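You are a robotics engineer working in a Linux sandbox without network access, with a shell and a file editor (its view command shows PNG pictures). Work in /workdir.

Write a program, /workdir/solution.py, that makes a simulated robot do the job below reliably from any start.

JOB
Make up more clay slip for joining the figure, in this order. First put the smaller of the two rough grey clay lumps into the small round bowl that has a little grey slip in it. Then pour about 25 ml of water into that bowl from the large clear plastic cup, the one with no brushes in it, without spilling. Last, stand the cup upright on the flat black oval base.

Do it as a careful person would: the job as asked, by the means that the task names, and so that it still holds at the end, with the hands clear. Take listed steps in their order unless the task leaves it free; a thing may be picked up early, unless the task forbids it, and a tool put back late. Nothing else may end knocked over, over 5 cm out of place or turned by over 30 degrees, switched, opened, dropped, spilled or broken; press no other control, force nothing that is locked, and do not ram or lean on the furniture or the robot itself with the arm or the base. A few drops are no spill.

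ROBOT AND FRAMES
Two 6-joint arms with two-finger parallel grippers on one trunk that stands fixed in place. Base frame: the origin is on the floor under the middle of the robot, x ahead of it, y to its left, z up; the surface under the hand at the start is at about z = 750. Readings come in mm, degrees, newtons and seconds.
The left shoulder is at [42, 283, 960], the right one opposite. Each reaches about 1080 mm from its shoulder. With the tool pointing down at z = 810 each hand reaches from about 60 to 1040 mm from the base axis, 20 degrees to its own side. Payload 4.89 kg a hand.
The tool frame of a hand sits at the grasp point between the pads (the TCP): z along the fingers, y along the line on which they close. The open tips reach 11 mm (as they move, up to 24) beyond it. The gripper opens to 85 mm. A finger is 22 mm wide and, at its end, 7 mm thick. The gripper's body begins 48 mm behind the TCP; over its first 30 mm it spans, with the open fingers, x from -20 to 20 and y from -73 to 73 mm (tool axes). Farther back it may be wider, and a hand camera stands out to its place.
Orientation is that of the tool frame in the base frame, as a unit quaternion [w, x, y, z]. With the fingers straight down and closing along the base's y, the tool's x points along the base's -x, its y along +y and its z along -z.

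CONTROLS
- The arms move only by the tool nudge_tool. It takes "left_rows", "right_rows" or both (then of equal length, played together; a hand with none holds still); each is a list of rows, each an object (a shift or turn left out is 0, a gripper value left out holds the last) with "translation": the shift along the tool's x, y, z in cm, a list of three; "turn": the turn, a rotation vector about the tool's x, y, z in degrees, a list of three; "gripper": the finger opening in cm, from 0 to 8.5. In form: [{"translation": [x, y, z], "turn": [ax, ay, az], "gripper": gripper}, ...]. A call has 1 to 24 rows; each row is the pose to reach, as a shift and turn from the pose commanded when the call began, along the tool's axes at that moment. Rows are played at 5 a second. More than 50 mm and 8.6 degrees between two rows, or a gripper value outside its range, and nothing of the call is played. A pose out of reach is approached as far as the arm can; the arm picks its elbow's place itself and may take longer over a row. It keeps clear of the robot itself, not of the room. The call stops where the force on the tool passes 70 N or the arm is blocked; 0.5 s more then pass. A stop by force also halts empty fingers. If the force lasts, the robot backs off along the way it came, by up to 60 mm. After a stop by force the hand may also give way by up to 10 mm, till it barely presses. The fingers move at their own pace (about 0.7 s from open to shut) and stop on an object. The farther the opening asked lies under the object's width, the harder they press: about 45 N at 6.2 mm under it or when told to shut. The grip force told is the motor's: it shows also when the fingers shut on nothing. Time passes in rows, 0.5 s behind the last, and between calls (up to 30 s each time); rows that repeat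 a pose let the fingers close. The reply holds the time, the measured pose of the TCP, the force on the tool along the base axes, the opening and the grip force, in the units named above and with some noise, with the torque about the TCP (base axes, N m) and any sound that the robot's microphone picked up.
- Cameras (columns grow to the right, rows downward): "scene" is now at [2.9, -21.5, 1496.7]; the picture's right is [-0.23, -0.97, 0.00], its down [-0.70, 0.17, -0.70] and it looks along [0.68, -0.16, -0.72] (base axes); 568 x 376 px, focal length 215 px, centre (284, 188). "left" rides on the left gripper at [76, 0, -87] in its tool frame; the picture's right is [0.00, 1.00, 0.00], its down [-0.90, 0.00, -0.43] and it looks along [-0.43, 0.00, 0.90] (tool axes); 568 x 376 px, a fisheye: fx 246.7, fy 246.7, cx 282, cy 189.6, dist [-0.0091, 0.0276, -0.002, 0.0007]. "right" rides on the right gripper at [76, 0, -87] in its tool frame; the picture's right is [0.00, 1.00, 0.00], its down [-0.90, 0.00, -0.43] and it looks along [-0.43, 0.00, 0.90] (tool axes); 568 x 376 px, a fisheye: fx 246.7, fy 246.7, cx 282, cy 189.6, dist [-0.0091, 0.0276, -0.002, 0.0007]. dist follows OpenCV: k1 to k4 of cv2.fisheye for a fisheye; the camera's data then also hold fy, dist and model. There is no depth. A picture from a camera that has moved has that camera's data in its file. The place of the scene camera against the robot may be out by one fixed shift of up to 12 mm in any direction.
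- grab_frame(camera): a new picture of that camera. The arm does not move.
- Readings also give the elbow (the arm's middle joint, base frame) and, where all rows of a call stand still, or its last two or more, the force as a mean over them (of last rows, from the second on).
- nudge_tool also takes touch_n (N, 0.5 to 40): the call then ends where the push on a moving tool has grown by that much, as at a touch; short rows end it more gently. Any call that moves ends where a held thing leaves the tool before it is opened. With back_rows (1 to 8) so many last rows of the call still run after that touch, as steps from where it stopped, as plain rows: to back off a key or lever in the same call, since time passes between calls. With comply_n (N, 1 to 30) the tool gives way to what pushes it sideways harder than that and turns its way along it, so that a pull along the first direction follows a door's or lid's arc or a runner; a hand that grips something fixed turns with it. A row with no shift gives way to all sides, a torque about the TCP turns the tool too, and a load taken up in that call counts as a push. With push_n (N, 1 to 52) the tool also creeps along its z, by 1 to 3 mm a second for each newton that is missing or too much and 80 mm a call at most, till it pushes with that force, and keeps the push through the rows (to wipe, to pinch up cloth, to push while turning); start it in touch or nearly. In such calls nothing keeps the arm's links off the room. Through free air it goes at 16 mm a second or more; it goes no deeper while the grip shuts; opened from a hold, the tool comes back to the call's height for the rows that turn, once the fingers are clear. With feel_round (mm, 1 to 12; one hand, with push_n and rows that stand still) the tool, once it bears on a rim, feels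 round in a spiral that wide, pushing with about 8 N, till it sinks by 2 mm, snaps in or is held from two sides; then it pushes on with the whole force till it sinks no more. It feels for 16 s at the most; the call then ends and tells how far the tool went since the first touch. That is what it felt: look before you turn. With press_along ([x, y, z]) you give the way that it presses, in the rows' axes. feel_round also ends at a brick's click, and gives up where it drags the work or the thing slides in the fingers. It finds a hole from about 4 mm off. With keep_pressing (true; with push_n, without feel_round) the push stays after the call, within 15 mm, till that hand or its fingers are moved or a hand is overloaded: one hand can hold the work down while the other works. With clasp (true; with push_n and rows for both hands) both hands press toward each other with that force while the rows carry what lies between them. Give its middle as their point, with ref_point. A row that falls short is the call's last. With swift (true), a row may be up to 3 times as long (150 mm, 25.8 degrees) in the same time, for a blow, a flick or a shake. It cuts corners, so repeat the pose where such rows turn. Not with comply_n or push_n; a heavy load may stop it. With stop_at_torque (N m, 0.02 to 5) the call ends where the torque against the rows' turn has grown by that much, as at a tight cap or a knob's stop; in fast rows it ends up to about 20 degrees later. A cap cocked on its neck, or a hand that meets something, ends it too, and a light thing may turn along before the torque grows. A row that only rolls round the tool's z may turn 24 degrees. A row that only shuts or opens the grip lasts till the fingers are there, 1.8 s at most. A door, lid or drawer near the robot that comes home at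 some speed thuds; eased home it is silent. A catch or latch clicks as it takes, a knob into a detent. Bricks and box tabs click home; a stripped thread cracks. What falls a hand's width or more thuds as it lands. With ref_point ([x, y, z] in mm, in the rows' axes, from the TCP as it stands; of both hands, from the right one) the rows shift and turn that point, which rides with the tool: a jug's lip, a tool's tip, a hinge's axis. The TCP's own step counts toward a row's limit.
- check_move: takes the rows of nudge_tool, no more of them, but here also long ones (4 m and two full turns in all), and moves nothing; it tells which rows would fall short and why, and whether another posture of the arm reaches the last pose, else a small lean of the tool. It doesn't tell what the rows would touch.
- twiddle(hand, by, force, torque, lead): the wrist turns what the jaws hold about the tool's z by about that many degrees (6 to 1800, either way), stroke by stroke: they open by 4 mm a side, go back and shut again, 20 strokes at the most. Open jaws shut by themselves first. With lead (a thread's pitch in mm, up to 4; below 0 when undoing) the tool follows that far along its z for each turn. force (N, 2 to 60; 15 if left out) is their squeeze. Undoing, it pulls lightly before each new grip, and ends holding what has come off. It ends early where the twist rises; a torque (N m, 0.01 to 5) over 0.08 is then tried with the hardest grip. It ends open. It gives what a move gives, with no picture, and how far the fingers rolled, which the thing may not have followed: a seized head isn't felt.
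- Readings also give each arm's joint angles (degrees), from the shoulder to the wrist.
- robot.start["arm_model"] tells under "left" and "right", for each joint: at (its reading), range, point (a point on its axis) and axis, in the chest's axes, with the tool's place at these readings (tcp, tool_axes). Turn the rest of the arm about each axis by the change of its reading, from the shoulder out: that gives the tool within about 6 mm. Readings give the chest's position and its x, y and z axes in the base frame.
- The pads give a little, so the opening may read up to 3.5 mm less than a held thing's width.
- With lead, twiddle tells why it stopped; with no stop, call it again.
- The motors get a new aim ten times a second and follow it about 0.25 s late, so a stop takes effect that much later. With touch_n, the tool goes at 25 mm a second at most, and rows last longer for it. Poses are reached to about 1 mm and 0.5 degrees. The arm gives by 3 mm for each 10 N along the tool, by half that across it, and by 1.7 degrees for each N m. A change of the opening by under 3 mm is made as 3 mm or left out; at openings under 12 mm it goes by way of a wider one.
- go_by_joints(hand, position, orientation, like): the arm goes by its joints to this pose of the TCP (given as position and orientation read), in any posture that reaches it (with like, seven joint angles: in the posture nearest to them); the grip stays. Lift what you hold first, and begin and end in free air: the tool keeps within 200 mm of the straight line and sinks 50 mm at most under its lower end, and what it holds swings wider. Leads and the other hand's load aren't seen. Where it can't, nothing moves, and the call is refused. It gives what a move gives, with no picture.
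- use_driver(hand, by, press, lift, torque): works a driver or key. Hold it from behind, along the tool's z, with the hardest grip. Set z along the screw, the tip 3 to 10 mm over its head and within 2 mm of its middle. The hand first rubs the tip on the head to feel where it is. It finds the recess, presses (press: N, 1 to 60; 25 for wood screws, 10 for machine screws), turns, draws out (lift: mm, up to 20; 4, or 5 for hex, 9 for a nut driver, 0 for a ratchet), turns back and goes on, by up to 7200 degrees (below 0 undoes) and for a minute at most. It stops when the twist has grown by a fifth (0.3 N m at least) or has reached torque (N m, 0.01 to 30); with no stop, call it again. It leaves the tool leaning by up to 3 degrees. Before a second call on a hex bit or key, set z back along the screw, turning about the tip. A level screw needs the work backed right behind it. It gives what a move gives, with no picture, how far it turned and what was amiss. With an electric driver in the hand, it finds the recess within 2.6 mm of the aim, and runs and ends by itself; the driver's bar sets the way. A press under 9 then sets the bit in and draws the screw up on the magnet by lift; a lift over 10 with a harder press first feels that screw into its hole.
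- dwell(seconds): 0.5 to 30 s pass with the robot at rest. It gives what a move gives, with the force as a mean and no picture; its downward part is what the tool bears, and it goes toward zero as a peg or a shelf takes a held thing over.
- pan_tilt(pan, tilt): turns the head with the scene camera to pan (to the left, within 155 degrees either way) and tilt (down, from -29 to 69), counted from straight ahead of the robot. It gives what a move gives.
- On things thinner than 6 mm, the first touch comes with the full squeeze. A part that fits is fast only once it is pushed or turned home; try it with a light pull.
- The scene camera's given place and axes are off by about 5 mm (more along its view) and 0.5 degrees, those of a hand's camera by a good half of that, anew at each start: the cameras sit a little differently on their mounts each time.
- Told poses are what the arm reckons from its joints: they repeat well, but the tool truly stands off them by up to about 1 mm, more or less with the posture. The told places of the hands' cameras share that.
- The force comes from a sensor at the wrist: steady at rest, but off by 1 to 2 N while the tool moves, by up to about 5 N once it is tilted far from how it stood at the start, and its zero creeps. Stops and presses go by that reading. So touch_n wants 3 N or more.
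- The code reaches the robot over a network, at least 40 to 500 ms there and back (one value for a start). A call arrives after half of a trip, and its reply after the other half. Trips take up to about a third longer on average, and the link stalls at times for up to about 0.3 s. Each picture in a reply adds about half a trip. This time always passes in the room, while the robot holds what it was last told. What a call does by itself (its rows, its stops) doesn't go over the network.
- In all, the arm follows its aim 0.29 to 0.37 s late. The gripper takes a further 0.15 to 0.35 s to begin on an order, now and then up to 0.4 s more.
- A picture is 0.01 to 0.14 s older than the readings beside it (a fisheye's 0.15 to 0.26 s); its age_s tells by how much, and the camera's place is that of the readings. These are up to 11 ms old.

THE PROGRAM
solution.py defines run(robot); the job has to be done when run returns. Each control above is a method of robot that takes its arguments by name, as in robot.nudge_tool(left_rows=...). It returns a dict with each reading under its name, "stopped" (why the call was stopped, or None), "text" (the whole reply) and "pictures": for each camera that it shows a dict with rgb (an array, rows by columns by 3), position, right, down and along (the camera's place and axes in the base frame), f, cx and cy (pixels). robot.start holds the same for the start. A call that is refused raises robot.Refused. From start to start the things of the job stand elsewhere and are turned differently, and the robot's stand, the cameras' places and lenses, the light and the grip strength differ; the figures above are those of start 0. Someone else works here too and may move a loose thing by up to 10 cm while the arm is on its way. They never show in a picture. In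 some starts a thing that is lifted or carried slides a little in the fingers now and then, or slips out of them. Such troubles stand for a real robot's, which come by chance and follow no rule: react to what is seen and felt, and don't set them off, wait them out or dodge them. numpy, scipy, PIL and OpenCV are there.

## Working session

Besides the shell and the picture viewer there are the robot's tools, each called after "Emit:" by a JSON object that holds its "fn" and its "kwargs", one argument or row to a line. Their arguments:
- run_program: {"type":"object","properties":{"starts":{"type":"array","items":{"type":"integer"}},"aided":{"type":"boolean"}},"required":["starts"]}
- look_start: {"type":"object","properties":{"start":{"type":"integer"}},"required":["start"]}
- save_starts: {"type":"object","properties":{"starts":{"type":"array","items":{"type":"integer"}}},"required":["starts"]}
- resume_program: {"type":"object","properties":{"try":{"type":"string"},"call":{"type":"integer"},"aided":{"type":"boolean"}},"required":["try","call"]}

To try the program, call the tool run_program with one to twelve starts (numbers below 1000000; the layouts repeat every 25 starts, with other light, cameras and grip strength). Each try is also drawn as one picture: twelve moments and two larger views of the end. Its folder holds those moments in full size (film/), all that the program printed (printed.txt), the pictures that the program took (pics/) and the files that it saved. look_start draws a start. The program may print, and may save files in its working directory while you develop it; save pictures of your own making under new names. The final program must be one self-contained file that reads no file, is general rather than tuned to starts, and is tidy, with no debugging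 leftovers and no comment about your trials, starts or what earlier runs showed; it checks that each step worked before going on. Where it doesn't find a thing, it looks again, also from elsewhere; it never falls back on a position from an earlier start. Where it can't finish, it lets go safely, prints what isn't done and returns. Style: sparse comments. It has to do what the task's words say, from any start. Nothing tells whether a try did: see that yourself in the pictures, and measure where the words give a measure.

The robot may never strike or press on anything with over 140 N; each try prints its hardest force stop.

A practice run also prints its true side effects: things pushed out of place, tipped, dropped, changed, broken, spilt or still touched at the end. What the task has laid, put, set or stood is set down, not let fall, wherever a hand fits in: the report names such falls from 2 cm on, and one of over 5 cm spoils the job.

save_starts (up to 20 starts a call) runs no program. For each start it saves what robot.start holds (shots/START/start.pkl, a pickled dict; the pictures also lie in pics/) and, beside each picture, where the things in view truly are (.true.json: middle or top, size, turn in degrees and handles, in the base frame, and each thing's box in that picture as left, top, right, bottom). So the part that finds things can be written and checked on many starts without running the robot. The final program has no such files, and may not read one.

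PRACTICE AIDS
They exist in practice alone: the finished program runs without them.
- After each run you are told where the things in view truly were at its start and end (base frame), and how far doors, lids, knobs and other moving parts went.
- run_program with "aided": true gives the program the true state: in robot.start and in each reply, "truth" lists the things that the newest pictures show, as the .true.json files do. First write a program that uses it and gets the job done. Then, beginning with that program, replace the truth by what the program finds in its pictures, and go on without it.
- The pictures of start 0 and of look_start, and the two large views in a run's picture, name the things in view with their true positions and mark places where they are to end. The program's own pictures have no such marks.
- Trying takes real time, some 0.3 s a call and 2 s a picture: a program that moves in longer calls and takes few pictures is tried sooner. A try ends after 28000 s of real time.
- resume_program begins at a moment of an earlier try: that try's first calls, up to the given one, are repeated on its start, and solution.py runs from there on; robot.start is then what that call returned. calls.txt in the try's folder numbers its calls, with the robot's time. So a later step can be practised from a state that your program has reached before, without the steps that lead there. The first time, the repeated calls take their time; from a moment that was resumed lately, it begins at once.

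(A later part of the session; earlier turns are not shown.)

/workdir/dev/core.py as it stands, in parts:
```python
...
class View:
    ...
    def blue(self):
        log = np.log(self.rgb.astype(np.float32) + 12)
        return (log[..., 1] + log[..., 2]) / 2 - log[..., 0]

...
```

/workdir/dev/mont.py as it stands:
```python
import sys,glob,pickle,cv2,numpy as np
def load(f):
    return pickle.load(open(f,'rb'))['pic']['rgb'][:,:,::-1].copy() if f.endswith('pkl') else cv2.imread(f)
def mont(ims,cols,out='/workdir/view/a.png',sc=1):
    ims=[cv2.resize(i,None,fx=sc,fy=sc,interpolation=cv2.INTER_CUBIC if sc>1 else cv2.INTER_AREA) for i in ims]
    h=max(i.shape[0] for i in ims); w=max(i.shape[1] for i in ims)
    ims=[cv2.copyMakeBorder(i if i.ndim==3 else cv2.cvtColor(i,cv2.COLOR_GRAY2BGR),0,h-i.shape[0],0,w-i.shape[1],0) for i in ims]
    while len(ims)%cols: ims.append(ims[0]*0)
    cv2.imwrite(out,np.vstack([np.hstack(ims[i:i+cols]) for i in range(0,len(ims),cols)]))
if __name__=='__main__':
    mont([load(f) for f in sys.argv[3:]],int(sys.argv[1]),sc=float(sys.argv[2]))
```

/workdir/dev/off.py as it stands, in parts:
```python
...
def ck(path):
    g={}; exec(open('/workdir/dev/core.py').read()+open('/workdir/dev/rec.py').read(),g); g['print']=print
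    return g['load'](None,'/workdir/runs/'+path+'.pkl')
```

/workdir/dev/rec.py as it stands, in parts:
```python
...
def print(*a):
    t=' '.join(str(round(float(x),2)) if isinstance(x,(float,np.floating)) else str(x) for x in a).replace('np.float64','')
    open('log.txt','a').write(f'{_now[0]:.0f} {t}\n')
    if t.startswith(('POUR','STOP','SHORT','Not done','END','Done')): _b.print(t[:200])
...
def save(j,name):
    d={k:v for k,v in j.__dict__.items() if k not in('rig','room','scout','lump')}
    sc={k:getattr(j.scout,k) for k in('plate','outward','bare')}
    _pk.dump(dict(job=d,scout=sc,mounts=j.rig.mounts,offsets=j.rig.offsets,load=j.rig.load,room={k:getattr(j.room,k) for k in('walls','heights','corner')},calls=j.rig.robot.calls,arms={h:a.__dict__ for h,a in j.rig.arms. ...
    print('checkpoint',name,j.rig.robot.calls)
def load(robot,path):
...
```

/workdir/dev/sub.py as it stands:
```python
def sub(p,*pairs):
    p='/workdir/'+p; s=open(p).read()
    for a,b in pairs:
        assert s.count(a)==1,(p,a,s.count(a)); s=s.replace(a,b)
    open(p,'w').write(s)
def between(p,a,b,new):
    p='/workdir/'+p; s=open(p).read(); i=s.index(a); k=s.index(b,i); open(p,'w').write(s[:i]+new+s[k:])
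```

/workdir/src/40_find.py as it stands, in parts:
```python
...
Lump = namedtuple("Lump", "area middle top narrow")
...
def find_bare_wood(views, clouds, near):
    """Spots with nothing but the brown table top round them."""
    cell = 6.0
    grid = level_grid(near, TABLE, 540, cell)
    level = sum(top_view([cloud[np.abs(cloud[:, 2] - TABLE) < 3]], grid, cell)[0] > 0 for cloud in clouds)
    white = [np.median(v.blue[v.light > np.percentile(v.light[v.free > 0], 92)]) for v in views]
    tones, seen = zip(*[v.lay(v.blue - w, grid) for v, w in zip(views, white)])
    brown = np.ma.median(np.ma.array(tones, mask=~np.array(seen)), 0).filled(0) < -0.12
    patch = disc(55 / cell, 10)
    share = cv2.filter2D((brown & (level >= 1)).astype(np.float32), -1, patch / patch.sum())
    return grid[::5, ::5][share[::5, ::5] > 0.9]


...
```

Emit:
{"fn": "run_program", "kwargs": {
  "starts": [50,53,70,73,64,52]
}}

```text
start 50: the program crashed; ended at 111 s after 48 calls; force stops 0; side effects: none; picture: runs/046_start50/film.png
truly, at the start (base frame, mm): small clay lump middle [732.0, 72.0, 820.0]; slip bowl middle [693.0, 276.0, 770.0], turned -90.0 degrees; clear water cup middle [880.0, -148.0, 804.0], turned -142.0 degrees; black oval base middle [499.0, -181.0, 754.0], turned -27.0 degrees; spray button middle [735.0, -141.0, 876.0], slid to -0.0 (shut 0.0, open 6.0); small spray bottle middle [735.0, -141.0, 807.0], turned -90.0 degrees; pink smoothing stick middle [719.0, -55.0, 752.0], turned -149.0 degrees; clay-crusted tub middle [700.0, 426.0, 812.0], turned -50.0 degrees; cream plastic smoother middle [672.0, 340.0, 751.0], turned -6.0 degrees; clay rabbit charm middle [749.0, -328.0, 809.0], turned -118.0 degrees; paint-stained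 tissue middle [738.0, -228.0, 751.0], its own corners [[638.0, -237.0, 750.0], [673.0, -305.0, 751.0], [838.0, -220.0, 751.0], [804.0, -152.0, 751.0]], 100% lying open; small split ring middle [713.0, -358.0, 799.0], turned -90.0 degrees; big clay lump middle [802.0, 157.0, 821.0]; grey tissue middle [752.0, -243.0, 750.0], its own corners [[643.0, -273.0, 750.0], [697.0, -342.0, 750.0], [861.0, -213.0, 750.0], [806.0, -144.0, 750.0]], 100% lying open; blue paint tube middle [748.0, 322.0, 761.0], turned -36.0 degrees; turntable plate middle [786.0, 115.0, 804.0], turned to -0.0 degrees (shut 0.0, open 360.0)
truly, at the end (base frame, mm): small clay lump middle [745.0, 27.0, 820.0]; slip bowl middle [693.0, 276.0, 770.0], turned -90.0 degrees; clear water cup middle [880.0, -148.0, 804.0], turned -142.0 degrees; black oval base middle [499.0, -181.0, 754.0], turned -27.0 degrees; spray button middle [735.0, -141.0, 876.0], slid to -0.0 (shut 0.0, open 6.0); clay rabbit charm middle [749.0, -328.0, 809.0], turned -118.0 degrees; small spray bottle middle [735.0, -141.0, 807.0], turned -90.0 degrees; small split ring middle [713.0, -358.0, 799.0], turned -90.0 degrees; clay cat charm middle [790.0, -354.0, 809.0], turned -85.0 degrees; paint-stained tissue middle [738.0, -228.0, 751.0], its own corners [[638.0, -237.0, 750.0], [673.0, -305.0, 751.0], [838.0, -220.0, 751.0], [804.0, -152.0, 751.0]], 100% lying open; grey tissue middle [752.0, -243.0, 750.0], its own corners [[643.0, -273.0, 750.0], [697.0, -342.0, 750.0], [861.0, -213.0, 750.0], [806.0, -144.0, 750.0]], 100% lying open; clay bear charm middle [842.0, -355.0, 808.0], turned -77.0 degrees; big clay lump middle [802.0, 157.0, 821.0]; white drying plate middle [794.0, -407.0, 802.0], turned -90.0 degrees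; turntable plate middle [786.0, 115.0, 804.0], turned to 0.3 degrees (shut 0.0, open 360.0); paint-stained foam tray middle [772.0, -462.0, 821.0], turned -94.0 degrees
truly, parts that move: spray button slides from 0 (shut) to 6 (open) mm: -0 at the start, -0 to -0 on the way, -0 at the end; turntable plate turns from 0 (shut) to 360 (open) degrees: -0 at the start, -0 to 0.4 on the way, 0.3 at the end
END MODE {'lumpA', 'baseC', 'bowlB'}
Traceback (most recent call last):
  File "solution.py", line 1595, in run
    save(job, "a")  # dbg
    ~~~~^^^^^^^^^^
  File "solution.py", line 1640, in save
    _pk.dump(dict(job=d,scout=sc,mounts=j.rig.mounts,offsets=j.rig.offsets,load=j.rig.load,room={k:getattr(j.room,k) for k in('walls','heights','corner')},calls=j.rig.robot.calls,arms={h:a.__dict__ for h,a in j.rig.arms.items()},state={a:b for a,b in j.rig.state.items() if a!='pictures'}),open(f'ck_{name}.pkl','wb'))
    ~~~~~~~~^^^^^^^^^^^^^^^^^^^^^^^^^^^^^^^^^^^^^^^^^^^^^^^^^^^^^^^^^^^^^^^^^^^^^^^^^^^^^^^^^^^^^^^^^^^^^^^^^^^^^^^^^^^^^^^^^^^^^^^^^^^^^^^^^^^^^^^^^^^^^^^^^^^^^^^^^^^^^^^^^^^^^^^^^^^^^^^^^^^^^^^^^^^^^^^^^^^^^^^^^^^^^^^^^^^^^^^^^^^^^^^^^^^^^^^^^^^^^^^^^^^^^^^^^^^^^^^^^^^^^^^^^^^^^^^^^^^^^^^^^^^^^^^^^^^^^^^^^^^^^^^^^^
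_pickle.PicklingError: Can't pickle <class '<run_path>.Lump'>: import of module '<run_path>' failed

start 53: the program crashed; ended at 95 s after 48 calls; force stops 0; side effects: none; picture: runs/046_start53/film.png
truly, at the start (base frame, mm): small clay lump middle [682.0, 22.0, 820.0]; slip bowl middle [643.0, 226.0, 770.0], turned -90.0 degrees; clear water cup middle [830.0, -198.0, 804.0], turned -142.0 degrees; black oval base middle [422.0, -158.0, 754.0], turned -69.0 degrees; spray button middle [685.0, -191.0, 876.0], slid to -0.0 (shut 0.0, open 6.0); small spray bottle middle [685.0, -191.0, 807.0], turned -90.0 degrees; clay rabbit charm middle [699.0, -378.0, 809.0], turned -118.0 degrees; pink smoothing stick middle [669.0, -105.0, 752.0], turned -149.0 degrees; paint-stained tissue middle [688.0, -278.0, 751.0], its own corners [[588.0, -287.0, 750.0], [623.0, -355.0, 751.0], [788.0, -270.0, 751.0], [754.0, -202.0, 751.0]], 100% lying open; clay-crusted tub middle [650.0, 376.0, 812.0], turned -50.0 degrees; grey tissue middle [702.0, -293.0, 750.0], its own corners [[593.0, -323.0, 750.0], [647.0, -392.0, 750.0], [811.0, -263.0, 750.0], [756.0, -194.0, 750.0]], 100% lying open; blue hook tool middle [741.0, -106.0, 754.0], turned -127.0 degrees; small split ring middle [663.0, -408.0, 799.0], turned -90.0 degrees; clay cat charm middle [740.0, -404.0, 809.0], turned -85.0 degrees; lid middle [905.0, -172.0, 822.0], turned -162.0 degrees; cream plastic smoother middle [622.0, 290.0, 751.0], turned -6.0 degrees
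truly, at the end (base frame, mm): small clay lump middle [580.0, -9.0, 760.0]; slip bowl middle [643.0, 226.0, 770.0], turned -90.0 degrees; clear water cup middle [830.0, -198.0, 804.0], turned -142.0 degrees; black oval base middle [422.0, -158.0, 754.0], turned -69.0 degrees; spray button middle [685.0, -191.0, 876.0], slid to -0.0 (shut 0.0, open 6.0); small spray bottle middle [685.0, -191.0, 807.0], turned -90.0 degrees; clay rabbit charm middle [699.0, -378.0, 809.0], turned -118.0 degrees; small split ring middle [663.0, -408.0, 799.0], turned -90.0 degrees; clay cat charm middle [740.0, -404.0, 809.0], turned -85.0 degrees; paint-stained tissue middle [688.0, -278.0, 751.0], its own corners [[588.0, -287.0, 750.0], [623.0, -355.0, 751.0], [788.0, -270.0, 751.0], [754.0, -202.0, 751.0]], 100% lying open; grey tissue middle [702.0, -293.0, 750.0], its own corners [[593.0, -323.0, 750.0], [647.0, -392.0, 750.0], [811.0, -263.0, 750.0], [756.0, -194.0, 750.0]], 100% lying open; big clay lump middle [753.0, 107.0, 821.0]; clay bear charm middle [792.0, -405.0, 808.0], turned -77.0 degrees; turntable plate middle [736.0, 65.0, 804.0], turned to -1.1 degrees (shut 0.0, open 360.0); white drying plate middle [744.0, -457.0, 802.0], turned -90.0 degrees; paint-stained foam tray middle [722.0, -512.0, 821.0], turned -94.0 degrees
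truly, parts that move: spray button slides from 0 (shut) to 6 (open) mm: -0 at the start, -0 to -0 on the way, -0 at the end; turntable plate turns from 0 (shut) to 360 (open) degrees: -0 at the start, -1.1 to 0.2 on the way, -1.1 at the end
END MODE {'lumpB', 'cupC', 'bowlC'}
Traceback (most recent call last):
  File "solution.py", line 1595, in run
    save(job, "a")  # dbg
    ~~~~^^^^^^^^^^
  File "solution.py", line 1640, in save
    _pk.dump(dict(job=d,scout=sc,mounts=j.rig.mounts,offsets=j.rig.offsets,load=j.rig.load,room={k:getattr(j.room,k) for k in('walls','heights','corner')},calls=j.rig.robot.calls,arms={h:a.__dict__ for h,a in j.rig.arms.items()},state={a:b for a,b in j.rig.state.items() if a!='pictures'}),open(f'ck_{name}.pkl','wb'))
    ~~~~~~~~^^^^^^^^^^^^^^^^^^^^^^^^^^^^^^^^^^^^^^^^^^^^^^^^^^^^^^^^^^^^^^^^^^^^^^^^^^^^^^^^^^^^^^^^^^^^^^^^^^^^^^^^^^^^^^^^^^^^^^^^^^^^^^^^^^^^^^^^^^^^^^^^^^^^^^^^^^^^^^^^^^^^^^^^^^^^^^^^^^^^^^^^^^^^^^^^^^^^^^^^^^^^^^^^^^^^^^^^^^^^^^^^^^^^^^^^^^^^^^^^^^^^^^^^^^^^^^^^^^^^^^^^^^^^^^^^^^^^^^^^^^^^^^^^^^^^^^^^^^^^^^^^^^
_pickle.PicklingError: Can't pickle <class '<run_path>.Lump'>: import of module '<run_path>' failed

start 70: the program crashed; ended at 51 s after 32 calls; force stops 0; side effects: none; picture: runs/046_start70/film.png
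truly, at the start (base frame, mm): small clay lump middle [682.0, 22.0, 820.0]; slip bowl middle [643.0, 226.0, 770.0], turned -90.0 degrees; clear water cup middle [830.0, -198.0, 804.0], turned -142.0 degrees; black oval base middle [353.0, -256.0, 754.0], turned 91.0 degrees; spray button middle [685.0, -191.0, 876.0], slid to -0.0 (shut 0.0, open 6.0); big clay lump middle [752.0, 107.0, 821.0]; turntable plate middle [736.0, 65.0, 804.0], turned to -0.0 degrees (shut 0.0, open 360.0); clay-crusted tub middle [650.0, 376.0, 812.0], turned -50.0 degrees; cream plastic smoother middle [622.0, 290.0, 751.0], turned -6.0 degrees; clay rabbit charm middle [699.0, -378.0, 809.0], turned -118.0 degrees; blue paint tube middle [698.0, 272.0, 761.0], turned -36.0 degrees; small split ring middle [663.0, -408.0, 799.0], turned -90.0 degrees; pink-tipped stick middle [716.0, 213.0, 754.0], turned -31.0 degrees; grey wooden stick middle [725.0, 222.0, 754.0], turned -26.0 degrees; small spray bottle middle [685.0, -191.0, 807.0], turned -90.0 degrees; clay cat charm middle [740.0, -404.0, 809.0], turned -85.0 degrees
truly, at the end (base frame, mm): small clay lump middle [682.0, 22.0, 820.0]; slip bowl middle [643.0, 226.0, 770.0], turned -90.0 degrees; clear water cup middle [830.0, -198.0, 804.0], turned -142.0 degrees; black oval base middle [353.0, -256.0, 754.0], turned 91.0 degrees; spray button middle [685.0, -191.0, 876.0], slid to -0.0 (shut 0.0, open 6.0); clay-crusted tub middle [650.0, 376.0, 812.0], turned -50.0 degrees; small spray bottle middle [685.0, -191.0, 807.0], turned -90.0 degrees; clay rabbit charm middle [699.0, -378.0, 809.0], turned -118.0 degrees; small split ring middle [663.0, -408.0, 799.0], turned -90.0 degrees; clay cat charm middle [740.0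, -404.0, 809.0], turned -85.0 degrees; cream plastic smoother middle [622.0, 290.0, 751.0], turned -6.0 degrees; paint-stained tissue middle [688.0, -278.0, 751.0], its own corners [[588.0, -287.0, 750.0], [623.0, -355.0, 751.0], [788.0, -270.0, 751.0], [754.0, -202.0, 751.0]], 100% lying open; grey tissue middle [702.0, -293.0, 750.0], its own corners [[593.0, -323.0, 750.0], [647.0, -392.0, 750.0], [811.0, -263.0, 750.0], [756.0, -194.0, 750.0]], 100% lying open; clay bear charm middle [792.0, -405.0, 808.0], turned -77.0 degrees; blue paint tube middle [698.0, 272.0, 761.0], turned -36.0 degrees; blue ball tool middle [696.0, 329.0, 756.0], turned 176.0 degrees
truly, parts that move: spray button slides from 0 (shut) to 6 (open) mm: -0 at the start, -0 to -0 on the way, -0 at the end; turntable plate turns from 0 (shut) to 360 (open) degrees: -0 at the start, -0 to -0 on the way, -0 at the end
END MODE {'baseC', 'slid', 'slipC'}
Traceback (most recent call last):
  File "solution.py", line 1595, in run
    save(job, "a")  # dbg
    ~~~~^^^^^^^^^^
  File "solution.py", line 1640, in save
    _pk.dump(dict(job=d,scout=sc,mounts=j.rig.mounts,offsets=j.rig.offsets,load=j.rig.load,room={k:getattr(j.room,k) for k in('walls','heights','corner')},calls=j.rig.robot.calls,arms={h:a.__dict__ for h,a in j.rig.arms.items()},state={a:b for a,b in j.rig.state.items() if a!='pictures'}),open(f'ck_{name}.pkl','wb'))
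    ~~~~~~~~^^^^^^^^^^^^^^^^^^^^^^^^^^^^^^^^^^^^^^^^^^^^^^^^^^^^^^^^^^^^^^^^^^^^^^^^^^^^^^^^^^^^^^^^^^^^^^^^^^^^^^^^^^^^^^^^^^^^^^^^^^^^^^^^^^^^^^^^^^^^^^^^^^^^^^^^^^^^^^^^^^^^^^^^^^^^^^^^^^^^^^^^^^^^^^^^^^^^^^^^^^^^^^^^^^^^^^^^^^^^^^^^^^^^^^^^^^^^^^^^^^^^^^^^^^^^^^^^^^^^^^^^^^^^^^^^^^^^^^^^^^^^^^^^^^^^^^^^^^^^^^^^^^
_pickle.PicklingError: Can't pickle <class '<run_path>.Lump'>: import of module '<run_path>' failed

start 73: the program crashed; ended at 110 s after 47 calls; force stops 0; side effects: none; picture: runs/046_start73/film.png
truly, at the start (base frame, mm): small clay lump middle [732.0, 22.0, 820.0]; slip bowl middle [693.0, 226.0, 770.0], turned -90.0 degrees; clear water cup middle [880.0, -198.0, 804.0], turned -142.0 degrees; black oval base middle [460.0, 13.0, 754.0], turned 61.0 degrees; clay-crusted tub middle [700.0, 376.0, 812.0], turned -50.0 degrees; spray button middle [735.0, -191.0, 876.0], slid to -0.0 (shut 0.0, open 6.0); lid middle [821.0, 503.0, 831.0], turned -90.0 degrees; lid middle [876.0, 427.0, 835.0], turned -50.0 degrees; lid middle [758.0, 364.0, 764.0], turned -16.0 degrees; yellow paint pot middle [762.0, 386.0, 764.0], turned -16.0 degrees; cream plastic smoother middle [672.0, 290.0, 751.0], turned -6.0 degrees; blue ball tool middle [746.0, 329.0, 756.0], turned 176.0 degrees; small spray bottle middle [735.0, -191.0, 807.0], turned -90.0 degrees; blue paint tube middle [748.0, 272.0, 761.0], turned -36.0 degrees; white glue bottle middle [821.0, 503.0, 794.0], turned -90.0 degrees; gesso jar middle [875.0, 427.0, 796.0], turned -50.0 degrees
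truly, at the end (base frame, mm): small clay lump middle [632.0, -10.0, 760.0]; slip bowl middle [693.0, 226.0, 770.0], turned -90.0 degrees; clear water cup middle [880.0, -198.0, 804.0], turned -142.0 degrees; black oval base middle [460.0, 13.0, 754.0], turned 61.0 degrees; spray button middle [735.0, -191.0, 876.0], slid to -0.0 (shut 0.0, open 6.0); small spray bottle middle [735.0, -191.0, 807.0], turned -90.0 degrees; clay rabbit charm middle [749.0, -378.0, 809.0], turned -118.0 degrees; small split ring middle [713.0, -408.0, 799.0], turned -90.0 degrees; clay cat charm middle [790.0, -404.0, 809.0], turned -85.0 degrees; paint-stained tissue middle [738.0, -278.0, 751.0], its own corners [[638.0, -287.0, 750.0], [673.0, -355.0, 751.0], [838.0, -270.0, 751.0], [804.0, -202.0, 751.0]], 100% lying open; grey tissue middle [752.0, -293.0, 750.0], its own corners [[643.0, -323.0, 750.0], [697.0, -392.0, 750.0], [861.0, -263.0, 750.0], [806.0, -194.0, 750.0]], 100% lying open; big clay lump middle [811.0, 109.0, 821.0]; clay bear charm middle [842.0, -405.0, 808.0], turned -77.0 degrees; turntable plate middle [794.0, 68.0, 804.0], turned to -3.1 degrees (shut 0.0, open 360.0); white drying plate middle [794.0, -457.0, 802.0], turned -90.0 degrees; pink smoothing stick middle [719.0, -105.0, 752.0], turned -149.0 degrees
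truly, parts that move: spray button slides from 0 (shut) to 6 (open) mm: -0 at the start, -0 to -0 on the way, -0 at the end; turntable plate turns from 0 (shut) to 360 (open) degrees: -0 at the start, -3.1 to 0.1 on the way, -3.1 at the end
END MODE {'lumpB', 'cupslip'}
Traceback (most recent call last):
  File "solution.py", line 1595, in run
    save(job, "a")  # dbg
    ~~~~^^^^^^^^^^
  File "solution.py", line 1640, in save
    _pk.dump(dict(job=d,scout=sc,mounts=j.rig.mounts,offsets=j.rig.offsets,load=j.rig.load,room={k:getattr(j.room,k) for k in('walls','heights','corner')},calls=j.rig.robot.calls,arms={h:a.__dict__ for h,a in j.rig.arms.items()},state={a:b for a,b in j.rig.state.items() if a!='pictures'}),open(f'ck_{name}.pkl','wb'))
    ~~~~~~~~^^^^^^^^^^^^^^^^^^^^^^^^^^^^^^^^^^^^^^^^^^^^^^^^^^^^^^^^^^^^^^^^^^^^^^^^^^^^^^^^^^^^^^^^^^^^^^^^^^^^^^^^^^^^^^^^^^^^^^^^^^^^^^^^^^^^^^^^^^^^^^^^^^^^^^^^^^^^^^^^^^^^^^^^^^^^^^^^^^^^^^^^^^^^^^^^^^^^^^^^^^^^^^^^^^^^^^^^^^^^^^^^^^^^^^^^^^^^^^^^^^^^^^^^^^^^^^^^^^^^^^^^^^^^^^^^^^^^^^^^^^^^^^^^^^^^^^^^^^^^^^^^^^
_pickle.PicklingError: Can't pickle <class '<run_path>.Lump'>: import of module '<run_path>' failed

start 64: the program crashed; ended at 94 s after 47 calls; force stops 0; side effects: none; picture: runs/046_start64/film.png
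truly, at the start (base frame, mm): small clay lump middle [682.0, 22.0, 820.0]; slip bowl middle [643.0, 227.0, 770.0], turned -90.0 degrees; clear water cup middle [584.0, -214.0, 804.0], turned 17.0 degrees; black oval base middle [455.0, -37.0, 754.0], turned -137.0 degrees; clay-crusted tub middle [650.0, 376.0, 812.0], turned -50.0 degrees; lid middle [826.0, 427.0, 835.0], turned -50.0 degrees; lid middle [771.0, 503.0, 831.0], turned -90.0 degrees; lid middle [707.0, 364.0, 764.0], turned -16.0 degrees; spray button middle [685.0, -191.0, 876.0], slid to -0.0 (shut 0.0, open 6.0); yellow paint pot middle [712.0, 386.0, 764.0], turned -16.0 degrees; blue ball tool middle [696.0, 329.0, 756.0], turned 176.0 degrees; blue paint tube middle [698.0, 272.0, 761.0], turned -36.0 degrees; lid middle [795.0, 304.0, 764.0], turned -150.0 degrees; cream plastic smoother middle [622.0, 290.0, 751.0], turned -6.0 degrees; gesso jar middle [825.0, 427.0, 796.0], turned -50.0 degrees; pink paint pot middle [805.0, 287.0, 764.0], turned -150.0 degrees
truly, at the end (base frame, mm): small clay lump middle [695.0, -22.0, 820.0]; slip bowl middle [643.0, 227.0, 770.0], turned -90.0 degrees; clear water cup middle [584.0, -214.0, 804.0], turned 17.0 degrees; black oval base middle [455.0, -37.0, 754.0], turned -137.0 degrees; spray button middle [685.0, -191.0, 876.0], slid to -0.0 (shut 0.0, open 6.0); clay rabbit charm middle [699.0, -378.0, 809.0], turned -118.0 degrees; small spray bottle middle [685.0, -191.0, 807.0], turned -90.0 degrees; small split ring middle [663.0, -408.0, 799.0], turned -90.0 degrees; clay cat charm middle [740.0, -404.0, 809.0], turned -85.0 degrees; paint-stained tissue middle [688.0, -278.0, 751.0], its own corners [[588.0, -287.0, 750.0], [623.0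, -355.0, 751.0], [789.0, -269.0, 751.0], [754.0, -202.0, 751.0]], 100% lying open; grey tissue middle [702.0, -293.0, 750.0], its own corners [[593.0, -322.0, 750.0], [647.0, -392.0, 750.0], [811.0, -263.0, 750.0], [756.0, -194.0, 750.0]], 100% lying open; big clay lump middle [752.0, 107.0, 821.0]; clay bear charm middle [792.0, -405.0, 808.0], turned -77.0 degrees; turntable plate middle [736.0, 65.0, 804.0], turned to 0.1 degrees (shut 0.0, open 360.0); white pen middle [520.0, -183.0, 754.0], turned 108.0 degrees; white drying plate middle [744.0, -457.0, 802.0], turned -90.0 degrees
truly, parts that move: spray button slides from 0 (shut) to 6 (open) mm: -0 at the start, -0 to -0 on the way, -0 at the end; turntable plate turns from 0 (shut) to 360 (open) degrees: -0 at the start, -0 to 0.2 on the way, 0.1 at the end
END MODE {'lumpA', 'cupout'}
Traceback (most recent call last):
  File "solution.py", line 1595, in run
    save(job, "a")  # dbg
    ~~~~^^^^^^^^^^
  File "solution.py", line 1640, in save
    _pk.dump(dict(job=d,scout=sc,mounts=j.rig.mounts,offsets=j.rig.offsets,load=j.rig.load,room={k:getattr(j.room,k) for k in('walls','heights','corner')},calls=j.rig.robot.calls,arms={h:a.__dict__ for h,a in j.rig.arms.items()},state={a:b for a,b in j.rig.state.items() if a!='pictures'}),open(f'ck_{name}.pkl','wb'))
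    ~~~~~~~~^^^^^^^^^^^^^^^^^^^^^^^^^^^^^^^^^^^^^^^^^^^^^^^^^^^^^^^^^^^^^^^^^^^^^^^^^^^^^^^^^^^^^^^^^^^^^^^^^^^^^^^^^^^^^^^^^^^^^^^^^^^^^^^^^^^^^^^^^^^^^^^^^^^^^^^^^^^^^^^^^^^^^^^^^^^^^^^^^^^^^^^^^^^^^^^^^^^^^^^^^^^^^^^^^^^^^^^^^^^^^^^^^^^^^^^^^^^^^^^^^^^^^^^^^^^^^^^^^^^^^^^^^^^^^^^^^^^^^^^^^^^^^^^^^^^^^^^^^^^^^^^^^^
_pickle.PicklingError: Can't pickle <class '<run_path>.Lump'>: import of module '<run_path>' failed

start 52: the program crashed; ended at 49 s after 32 calls; force stops 0; side effects: none; picture: runs/046_start52/film.png
truly, at the start (base frame, mm): small clay lump middle [632.0, 72.0, 820.0]; slip bowl middle [593.0, 277.0, 770.0], turned -90.0 degrees; clear water cup middle [780.0, -148.0, 804.0], turned -142.0 degrees; black oval base middle [344.0, -139.0, 754.0], turned 43.0 degrees; lid middle [776.0, 477.0, 835.0], turned -50.0 degrees; spray button middle [635.0, -141.0, 876.0], slid to -0.0 (shut 0.0, open 6.0); clay-crusted tub middle [600.0, 426.0, 812.0], turned -50.0 degrees; lid middle [745.0, 354.0, 764.0], turned -150.0 degrees; pink paint pot middle [755.0, 337.0, 764.0], turned -150.0 degrees; lid middle [721.0, 553.0, 831.0], turned -90.0 degrees; lid middle [657.0, 414.0, 764.0], turned -16.0 degrees; gesso jar middle [775.0, 477.0, 796.0], turned -50.0 degrees; blue paint tube middle [648.0, 322.0, 761.0], turned -36.0 degrees; blue ball tool middle [646.0, 379.0, 756.0], turned 176.0 degrees; yellow paint pot middle [662.0, 436.0, 764.0], turned -16.0 degrees; blue cone tool middle [769.0, 370.0, 754.0], turned -60.0 degrees
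truly, at the end (base frame, mm): small clay lump middle [632.0, 72.0, 820.0]; slip bowl middle [593.0, 277.0, 770.0], turned -90.0 degrees; clear water cup middle [780.0, -148.0, 804.0], turned -142.0 degrees; black oval base middle [344.0, -139.0, 754.0], turned 43.0 degrees; spray button middle [635.0, -141.0, 876.0], slid to -0.0 (shut 0.0, open 6.0); clay rabbit charm middle [649.0, -328.0, 809.0], turned -118.0 degrees; small spray bottle middle [635.0, -141.0, 807.0], turned -90.0 degrees; clay-crusted tub middle [600.0, 426.0, 812.0], turned -50.0 degrees; small split ring middle [613.0, -358.0, 799.0], turned -90.0 degrees; clay cat charm middle [690.0, -354.0, 809.0], turned -85.0 degrees; paint-stained tissue middle [638.0, -228.0, 751.0], its own corners [[538.0, -237.0, 750.0], [573.0, -305.0, 751.0], [739.0, -219.0, 751.0], [704.0, -152.0, 751.0]], 100% lying open; grey tissue middle [652.0, -243.0, 750.0], its own corners [[543.0, -272.0, 750.0], [597.0, -342.0, 750.0], [761.0, -213.0, 750.0], [706.0, -144.0, 750.0]], 100% lying open; clay bear charm middle [742.0, -355.0, 808.0], turned -77.0 degrees; cream plastic smoother middle [572.0, 340.0, 751.0], turned -6.0 degrees; white drying plate middle [694.0, -407.0, 802.0], turned -90.0 degrees; blue paint tube middle [648.0, 322.0, 761.0], turned -36.0 degrees
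truly, parts that move: spray button slides from 0 (shut) to 6 (open) mm: -0 at the start, -0 to -0 on the way, -0 at the end; turntable plate turns from 0 (shut) to 360 (open) degrees: -0 at the start, -0 to -0 on the way, -0 at the end
END MODE {'cupslip', 'slipC'}
  return _methods._mean(a, axis=axis, dtype=dtype,
  ret = ret.dtype.type(ret / rcount)
Traceback (most recent call last):
  File "solution.py", line 1595, in run
    save(job, "a")  # dbg
    ~~~~^^^^^^^^^^
  File "solution.py", line 1640, in save
    _pk.dump(dict(job=d,scout=sc,mounts=j.rig.mounts,offsets=j.rig.offsets,load=j.rig.load,room={k:getattr(j.room,k) for k in('walls','heights','corner')},calls=j.rig.robot.calls,arms={h:a.__dict__ for h,a in j.rig.arms.items()},state={a:b for a,b in j.rig.state.items() if a!='pictures'}),open(f'ck_{name}.pkl','wb'))
    ~~~~~~~~^^^^^^^^^^^^^^^^^^^^^^^^^^^^^^^^^^^^^^^^^^^^^^^^^^^^^^^^^^^^^^^^^^^^^^^^^^^^^^^^^^^^^^^^^^^^^^^^^^^^^^^^^^^^^^^^^^^^^^^^^^^^^^^^^^^^^^^^^^^^^^^^^^^^^^^^^^^^^^^^^^^^^^^^^^^^^^^^^^^^^^^^^^^^^^^^^^^^^^^^^^^^^^^^^^^^^^^^^^^^^^^^^^^^^^^^^^^^^^^^^^^^^^^^^^^^^^^^^^^^^^^^^^^^^^^^^^^^^^^^^^^^^^^^^^^^^^^^^^^^^^^^^^
_pickle.PicklingError: Can't pickle <class '<run_path>.Lump'>: import of module '<run_path>' failed
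```

```bash
cd /workdir; cat > /tmp/ed3.py <<'EOF'
from sub import *
sub('dev/rec.py',("'scout','lump')","'scout','lump','big_lump')"))
EOF
PYTHONPATH=dev python3 /tmp/ed3.py; cat dev/off.py; ls runs/046_start52 | head -40; cat > dev/t39.py <<'EOF'
from off import *
for d in sorted(glob.glob('/workdir/runs/04[3-6]*')):
    out=[]
    for f in sorted(glob.glob(d+'/v*snap-survey*.pkl')):
        rgb=pickle.load(open(f,'rb'))['pic']['rgb']; out.append((rgb.min(2)>=254).mean()*100)
    print(d[14:],np.round(np.max(out),1),np.round(np.median(out),1),end=' | ')
EOF
cd dev; python3 t39.py
```

```text
import sys; sys.path.insert(0,'/workdir/dev')
from core import *; import pickle,glob,time,os
from mont import mont
np.set_printoptions(precision=2,suppress=True,linewidth=170)
class Fake: pass
def job(run):
    f=Fake(); f.start=pickle.load(open(f'/workdir/runs/{run}/start.pkl','rb')); return Job(f)
def recs(run,pat='*'):
    return [dict(pickle.load(open(p,'rb')),name=os.path.basename(p)[:-4]) for p in sorted(glob.glob(f'/workdir/runs/{run}/v[0-9]*.pkl')) if __import__('fnmatch').fnmatch(os.path.basename(p)[:-4],pat)]
def view(j,r):
    j.rig.state=r["state"]; return j.rig.view(r['camera'],r['pic'])
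def surveyed(run,n=16):
    j=job(run); j.truth={}
    j.plate=find_turntable([v[0] for v in j.views.values()])
    for r in recs(run,'*add_view*')[:n]:
        v=view(j,r); h=r['camera']
        j.pairs[h]+=[match_features(o,v) for o in j.views[h] if 50<norm(o.place-v.place)<270]
        j.views[h].append(v)
        for t in r['truth'] or []: j.truth.setdefault(t['name'],np.array(t['centre']))
    return j
def hmap(j):
    H=j.room.heights
    im=cv2.applyColorMap(np.clip((H-TABLE)*1.5,0,255).astype(np.uint8),cv2.COLORMAP_TURBO)
    return im[::-1,::-1]
def rebuilt(run):
    j=job(run); sc=j.scout
    R=recs(run,'*snap*'); n=sum('survey' in r['name'] for r in R)+3
    for r in R:
        v=view(j,r); sc.pairs+=[match_features(o,v) for o in sc.views if o.mount is v.mount and 50<norm(o.place-v.place)<270]; sc.views.append(v)
    sc.plate=find_turntable(sc.views); sc.outward=unit(at_height(sc.plate,0)); sc.take_in(sc.views[5:n]); sc.take_in(sc.views[-4:])
    j.bowl=find_bowl(sc.views[:n],sc.plate,500); j.cup=find_cup(sc.views,sc.plate,500); j.base=find_base(sc.views,sc.plate,650)
    j.room.mark(j.bowl,BOWL_RING+12,TABLE); j.room.mark(j.bowl,BOWL_RING+3,BOWL_TOP); j.room.mark(j.cup,CUP_RING+10,TABLE)
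    return j
def why(j,hand,poses,tool):
    P,R=map(np.array,zip(*poses)); arm=j.rig.arms[hand]; Q=arm.solve(P,R); c,r=arm.balls(Q,tool)
    g=j.room.clearance(c)-r; g[:,:7]=999; i,k=np.unravel_index(g.argmin(),g.shape)
    return f'room {g.min():.0f} pose{i} ball{k-39} at {c[i,k].round()} own {arm.own_gap(c,r).min():.0f} slack {arm.slack(Q).min():.0f}'
def ck(path):
    g={}; exec(open('/workdir/dev/core.py').read()+open('/workdir/dev/rec.py').read(),g); g['print']=print
    return g['load'](None,'/workdir/runs/'+path+'.pkl')
calls.txt
ck_a.pkl
film
film.png
log.txt
pics
printed.txt
solution.py
start.pkl
v001_l_snap-survey.pkl
v002_r_snap-survey.pkl
v003_l_snap-survey.pkl
v004_l_snap-survey.pkl
v005_l_snap-survey.pkl
v006_l_snap-survey.pkl
v007_l_snap-survey.pkl
v008_l_snap-survey.pkl
v009_l_snap-survey.pkl
v010_r_snap-survey.pkl
v011_r_snap-survey.pkl
v012_r_snap-survey.pkl
v013_r_snap-survey.pkl
v014_r_snap-survey.pkl
v015_r_snap-survey.pkl
v016_r_snap-survey.pkl
043_start10 0.9 0.0 | 043_start12 2.0 0.0 | 043_start27 0.0 0.0 | 043_start31 1.9 0.2 | 043_start8 1.5 0.0 | 043_start9 2.0 0.0 | 044_start13 1.9 0.0 | 044_start15 0.0 0.0 | 044_start16 0.0 0.0 | 044_start17 0.0 0.0 | 044_start18 0.0 0.0 | 044_start19 0.3 0.0 | 044_start21 0.9 0.0 | 044_start22 0.0 0.0 | 044_start23 1.7 0.0 | 044_start24 0.0 0.0 | 045_start0 0.5 0.0 | 045_start1 0.7 0.0 | 045_start20 0.0 0.0 | 045_start23 1.7 0.0 | 045_start3 0.1 0.0 | 045_start4 0.9 0.0 | 046_start50 1.1 0.0 | 046_start52 8.7 0.6 | 046_start53 1.7 0.0 | 046_start64 0.0 0.0 | 046_start70 5.8 0.0 | 046_start73 0.0 0.0 | 
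```

```bash
cd /workdir; cat dev/crop.py; python3 dev/crop.py 3 0.9 0 0 568 376 runs/046_start52/v003* runs/046_start52/v004* runs/046_start52/v007* runs/046_start52/v011* runs/046_start70/v003* runs/046_start70/v011*
```

```text
import sys,pickle,cv2,numpy as np
# usage: crop.py cols scale x0 y0 x1 y1 pkl...
cols=int(sys.argv[1]); sc=float(sys.argv[2]); x0,y0,x1,y1=map(int,sys.argv[3:7]); ims=[]
for f in sys.argv[7:]:
    r=pickle.load(open(f,'rb')); im=np.asarray(r['pic']['rgb'])[y0:y1,x0:x1,::-1].copy()
    im=cv2.resize(im,None,fx=sc,fy=sc,interpolation=cv2.INTER_CUBIC)
    cv2.putText(im,f.split('/')[-2]+' '+f.split('/')[-1][:12],(4,14),0,0.45,(0,255,255),1); ims.append(im)
while len(ims)%cols: ims.append(ims[0]*0)
cv2.imwrite('/workdir/view/a.png',np.vstack([np.hstack(ims[i:i+cols]) for i in range(0,len(ims),cols)]))
```

View /workdir/view/a.png

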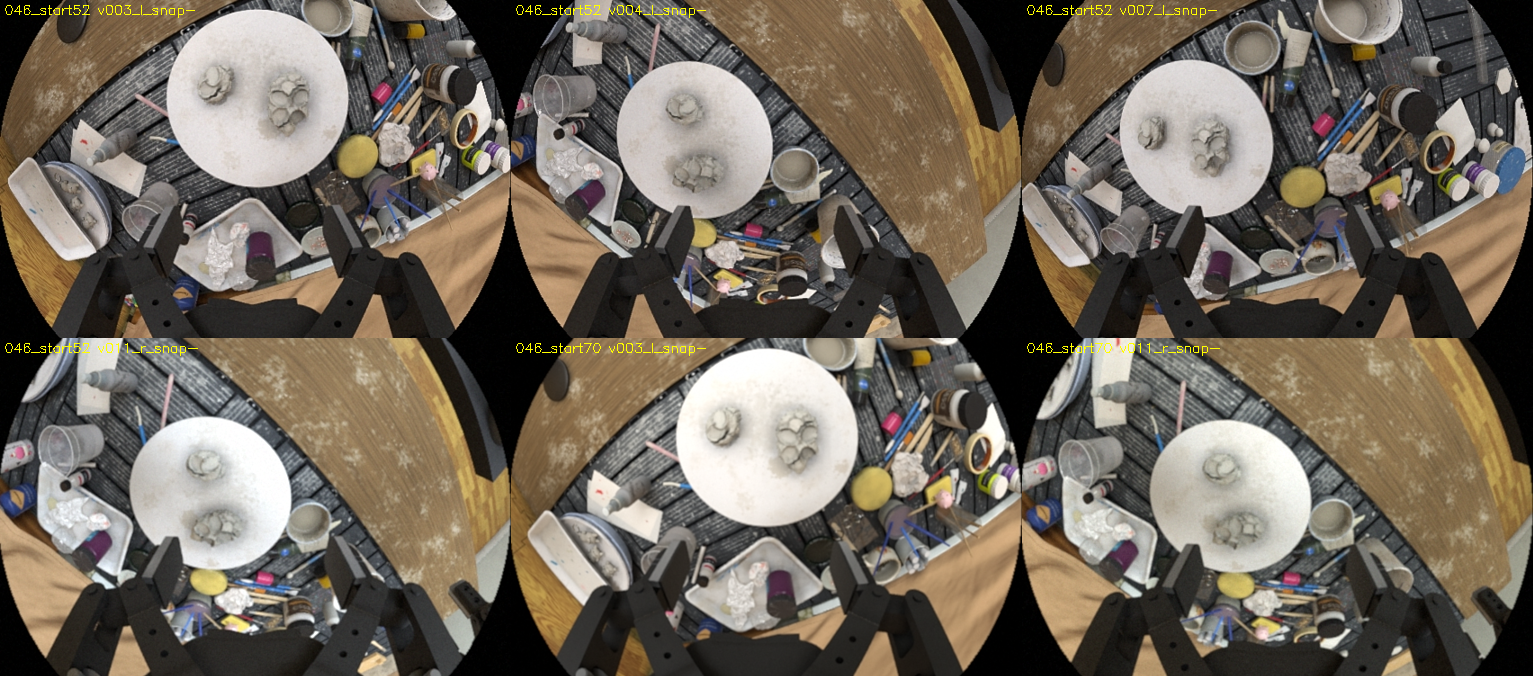

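```bash
cd /workdir; cat > /tmp/ed4.py <<'EOF'
from sub import *
sub('src/40_find.py',("v.blue[v.light > np.percentile","v.blue[v.light >= np.percentile"))
EOF
PYTHONPATH=dev python3 /tmp/ed4.py; rm -rf dev/lock; mkdir dev/lock; bash dev/build.sh dev/rec.py dev/e12.py; cd dev; python3 - <<'EOF'
from off import *
j=ck('045_start0/ck_a'); j.big_lump=Lump(1,2,3,4); j.lump=j.big_lump
print([k for k,v in j.__dict__.items() if isinstance(v,Lump)], list(j.__dict__))
EOF
```

```text
['big_lump', 'lump'] ['expected', 'doubted', 'before_pour', 'poured', 'pours', 'dry_nods', 'hand', 'full', 'modes', 'bowl', 'cup', 'base', 'rig', 'room', 'scout', 'big_lump', 'lump']
```

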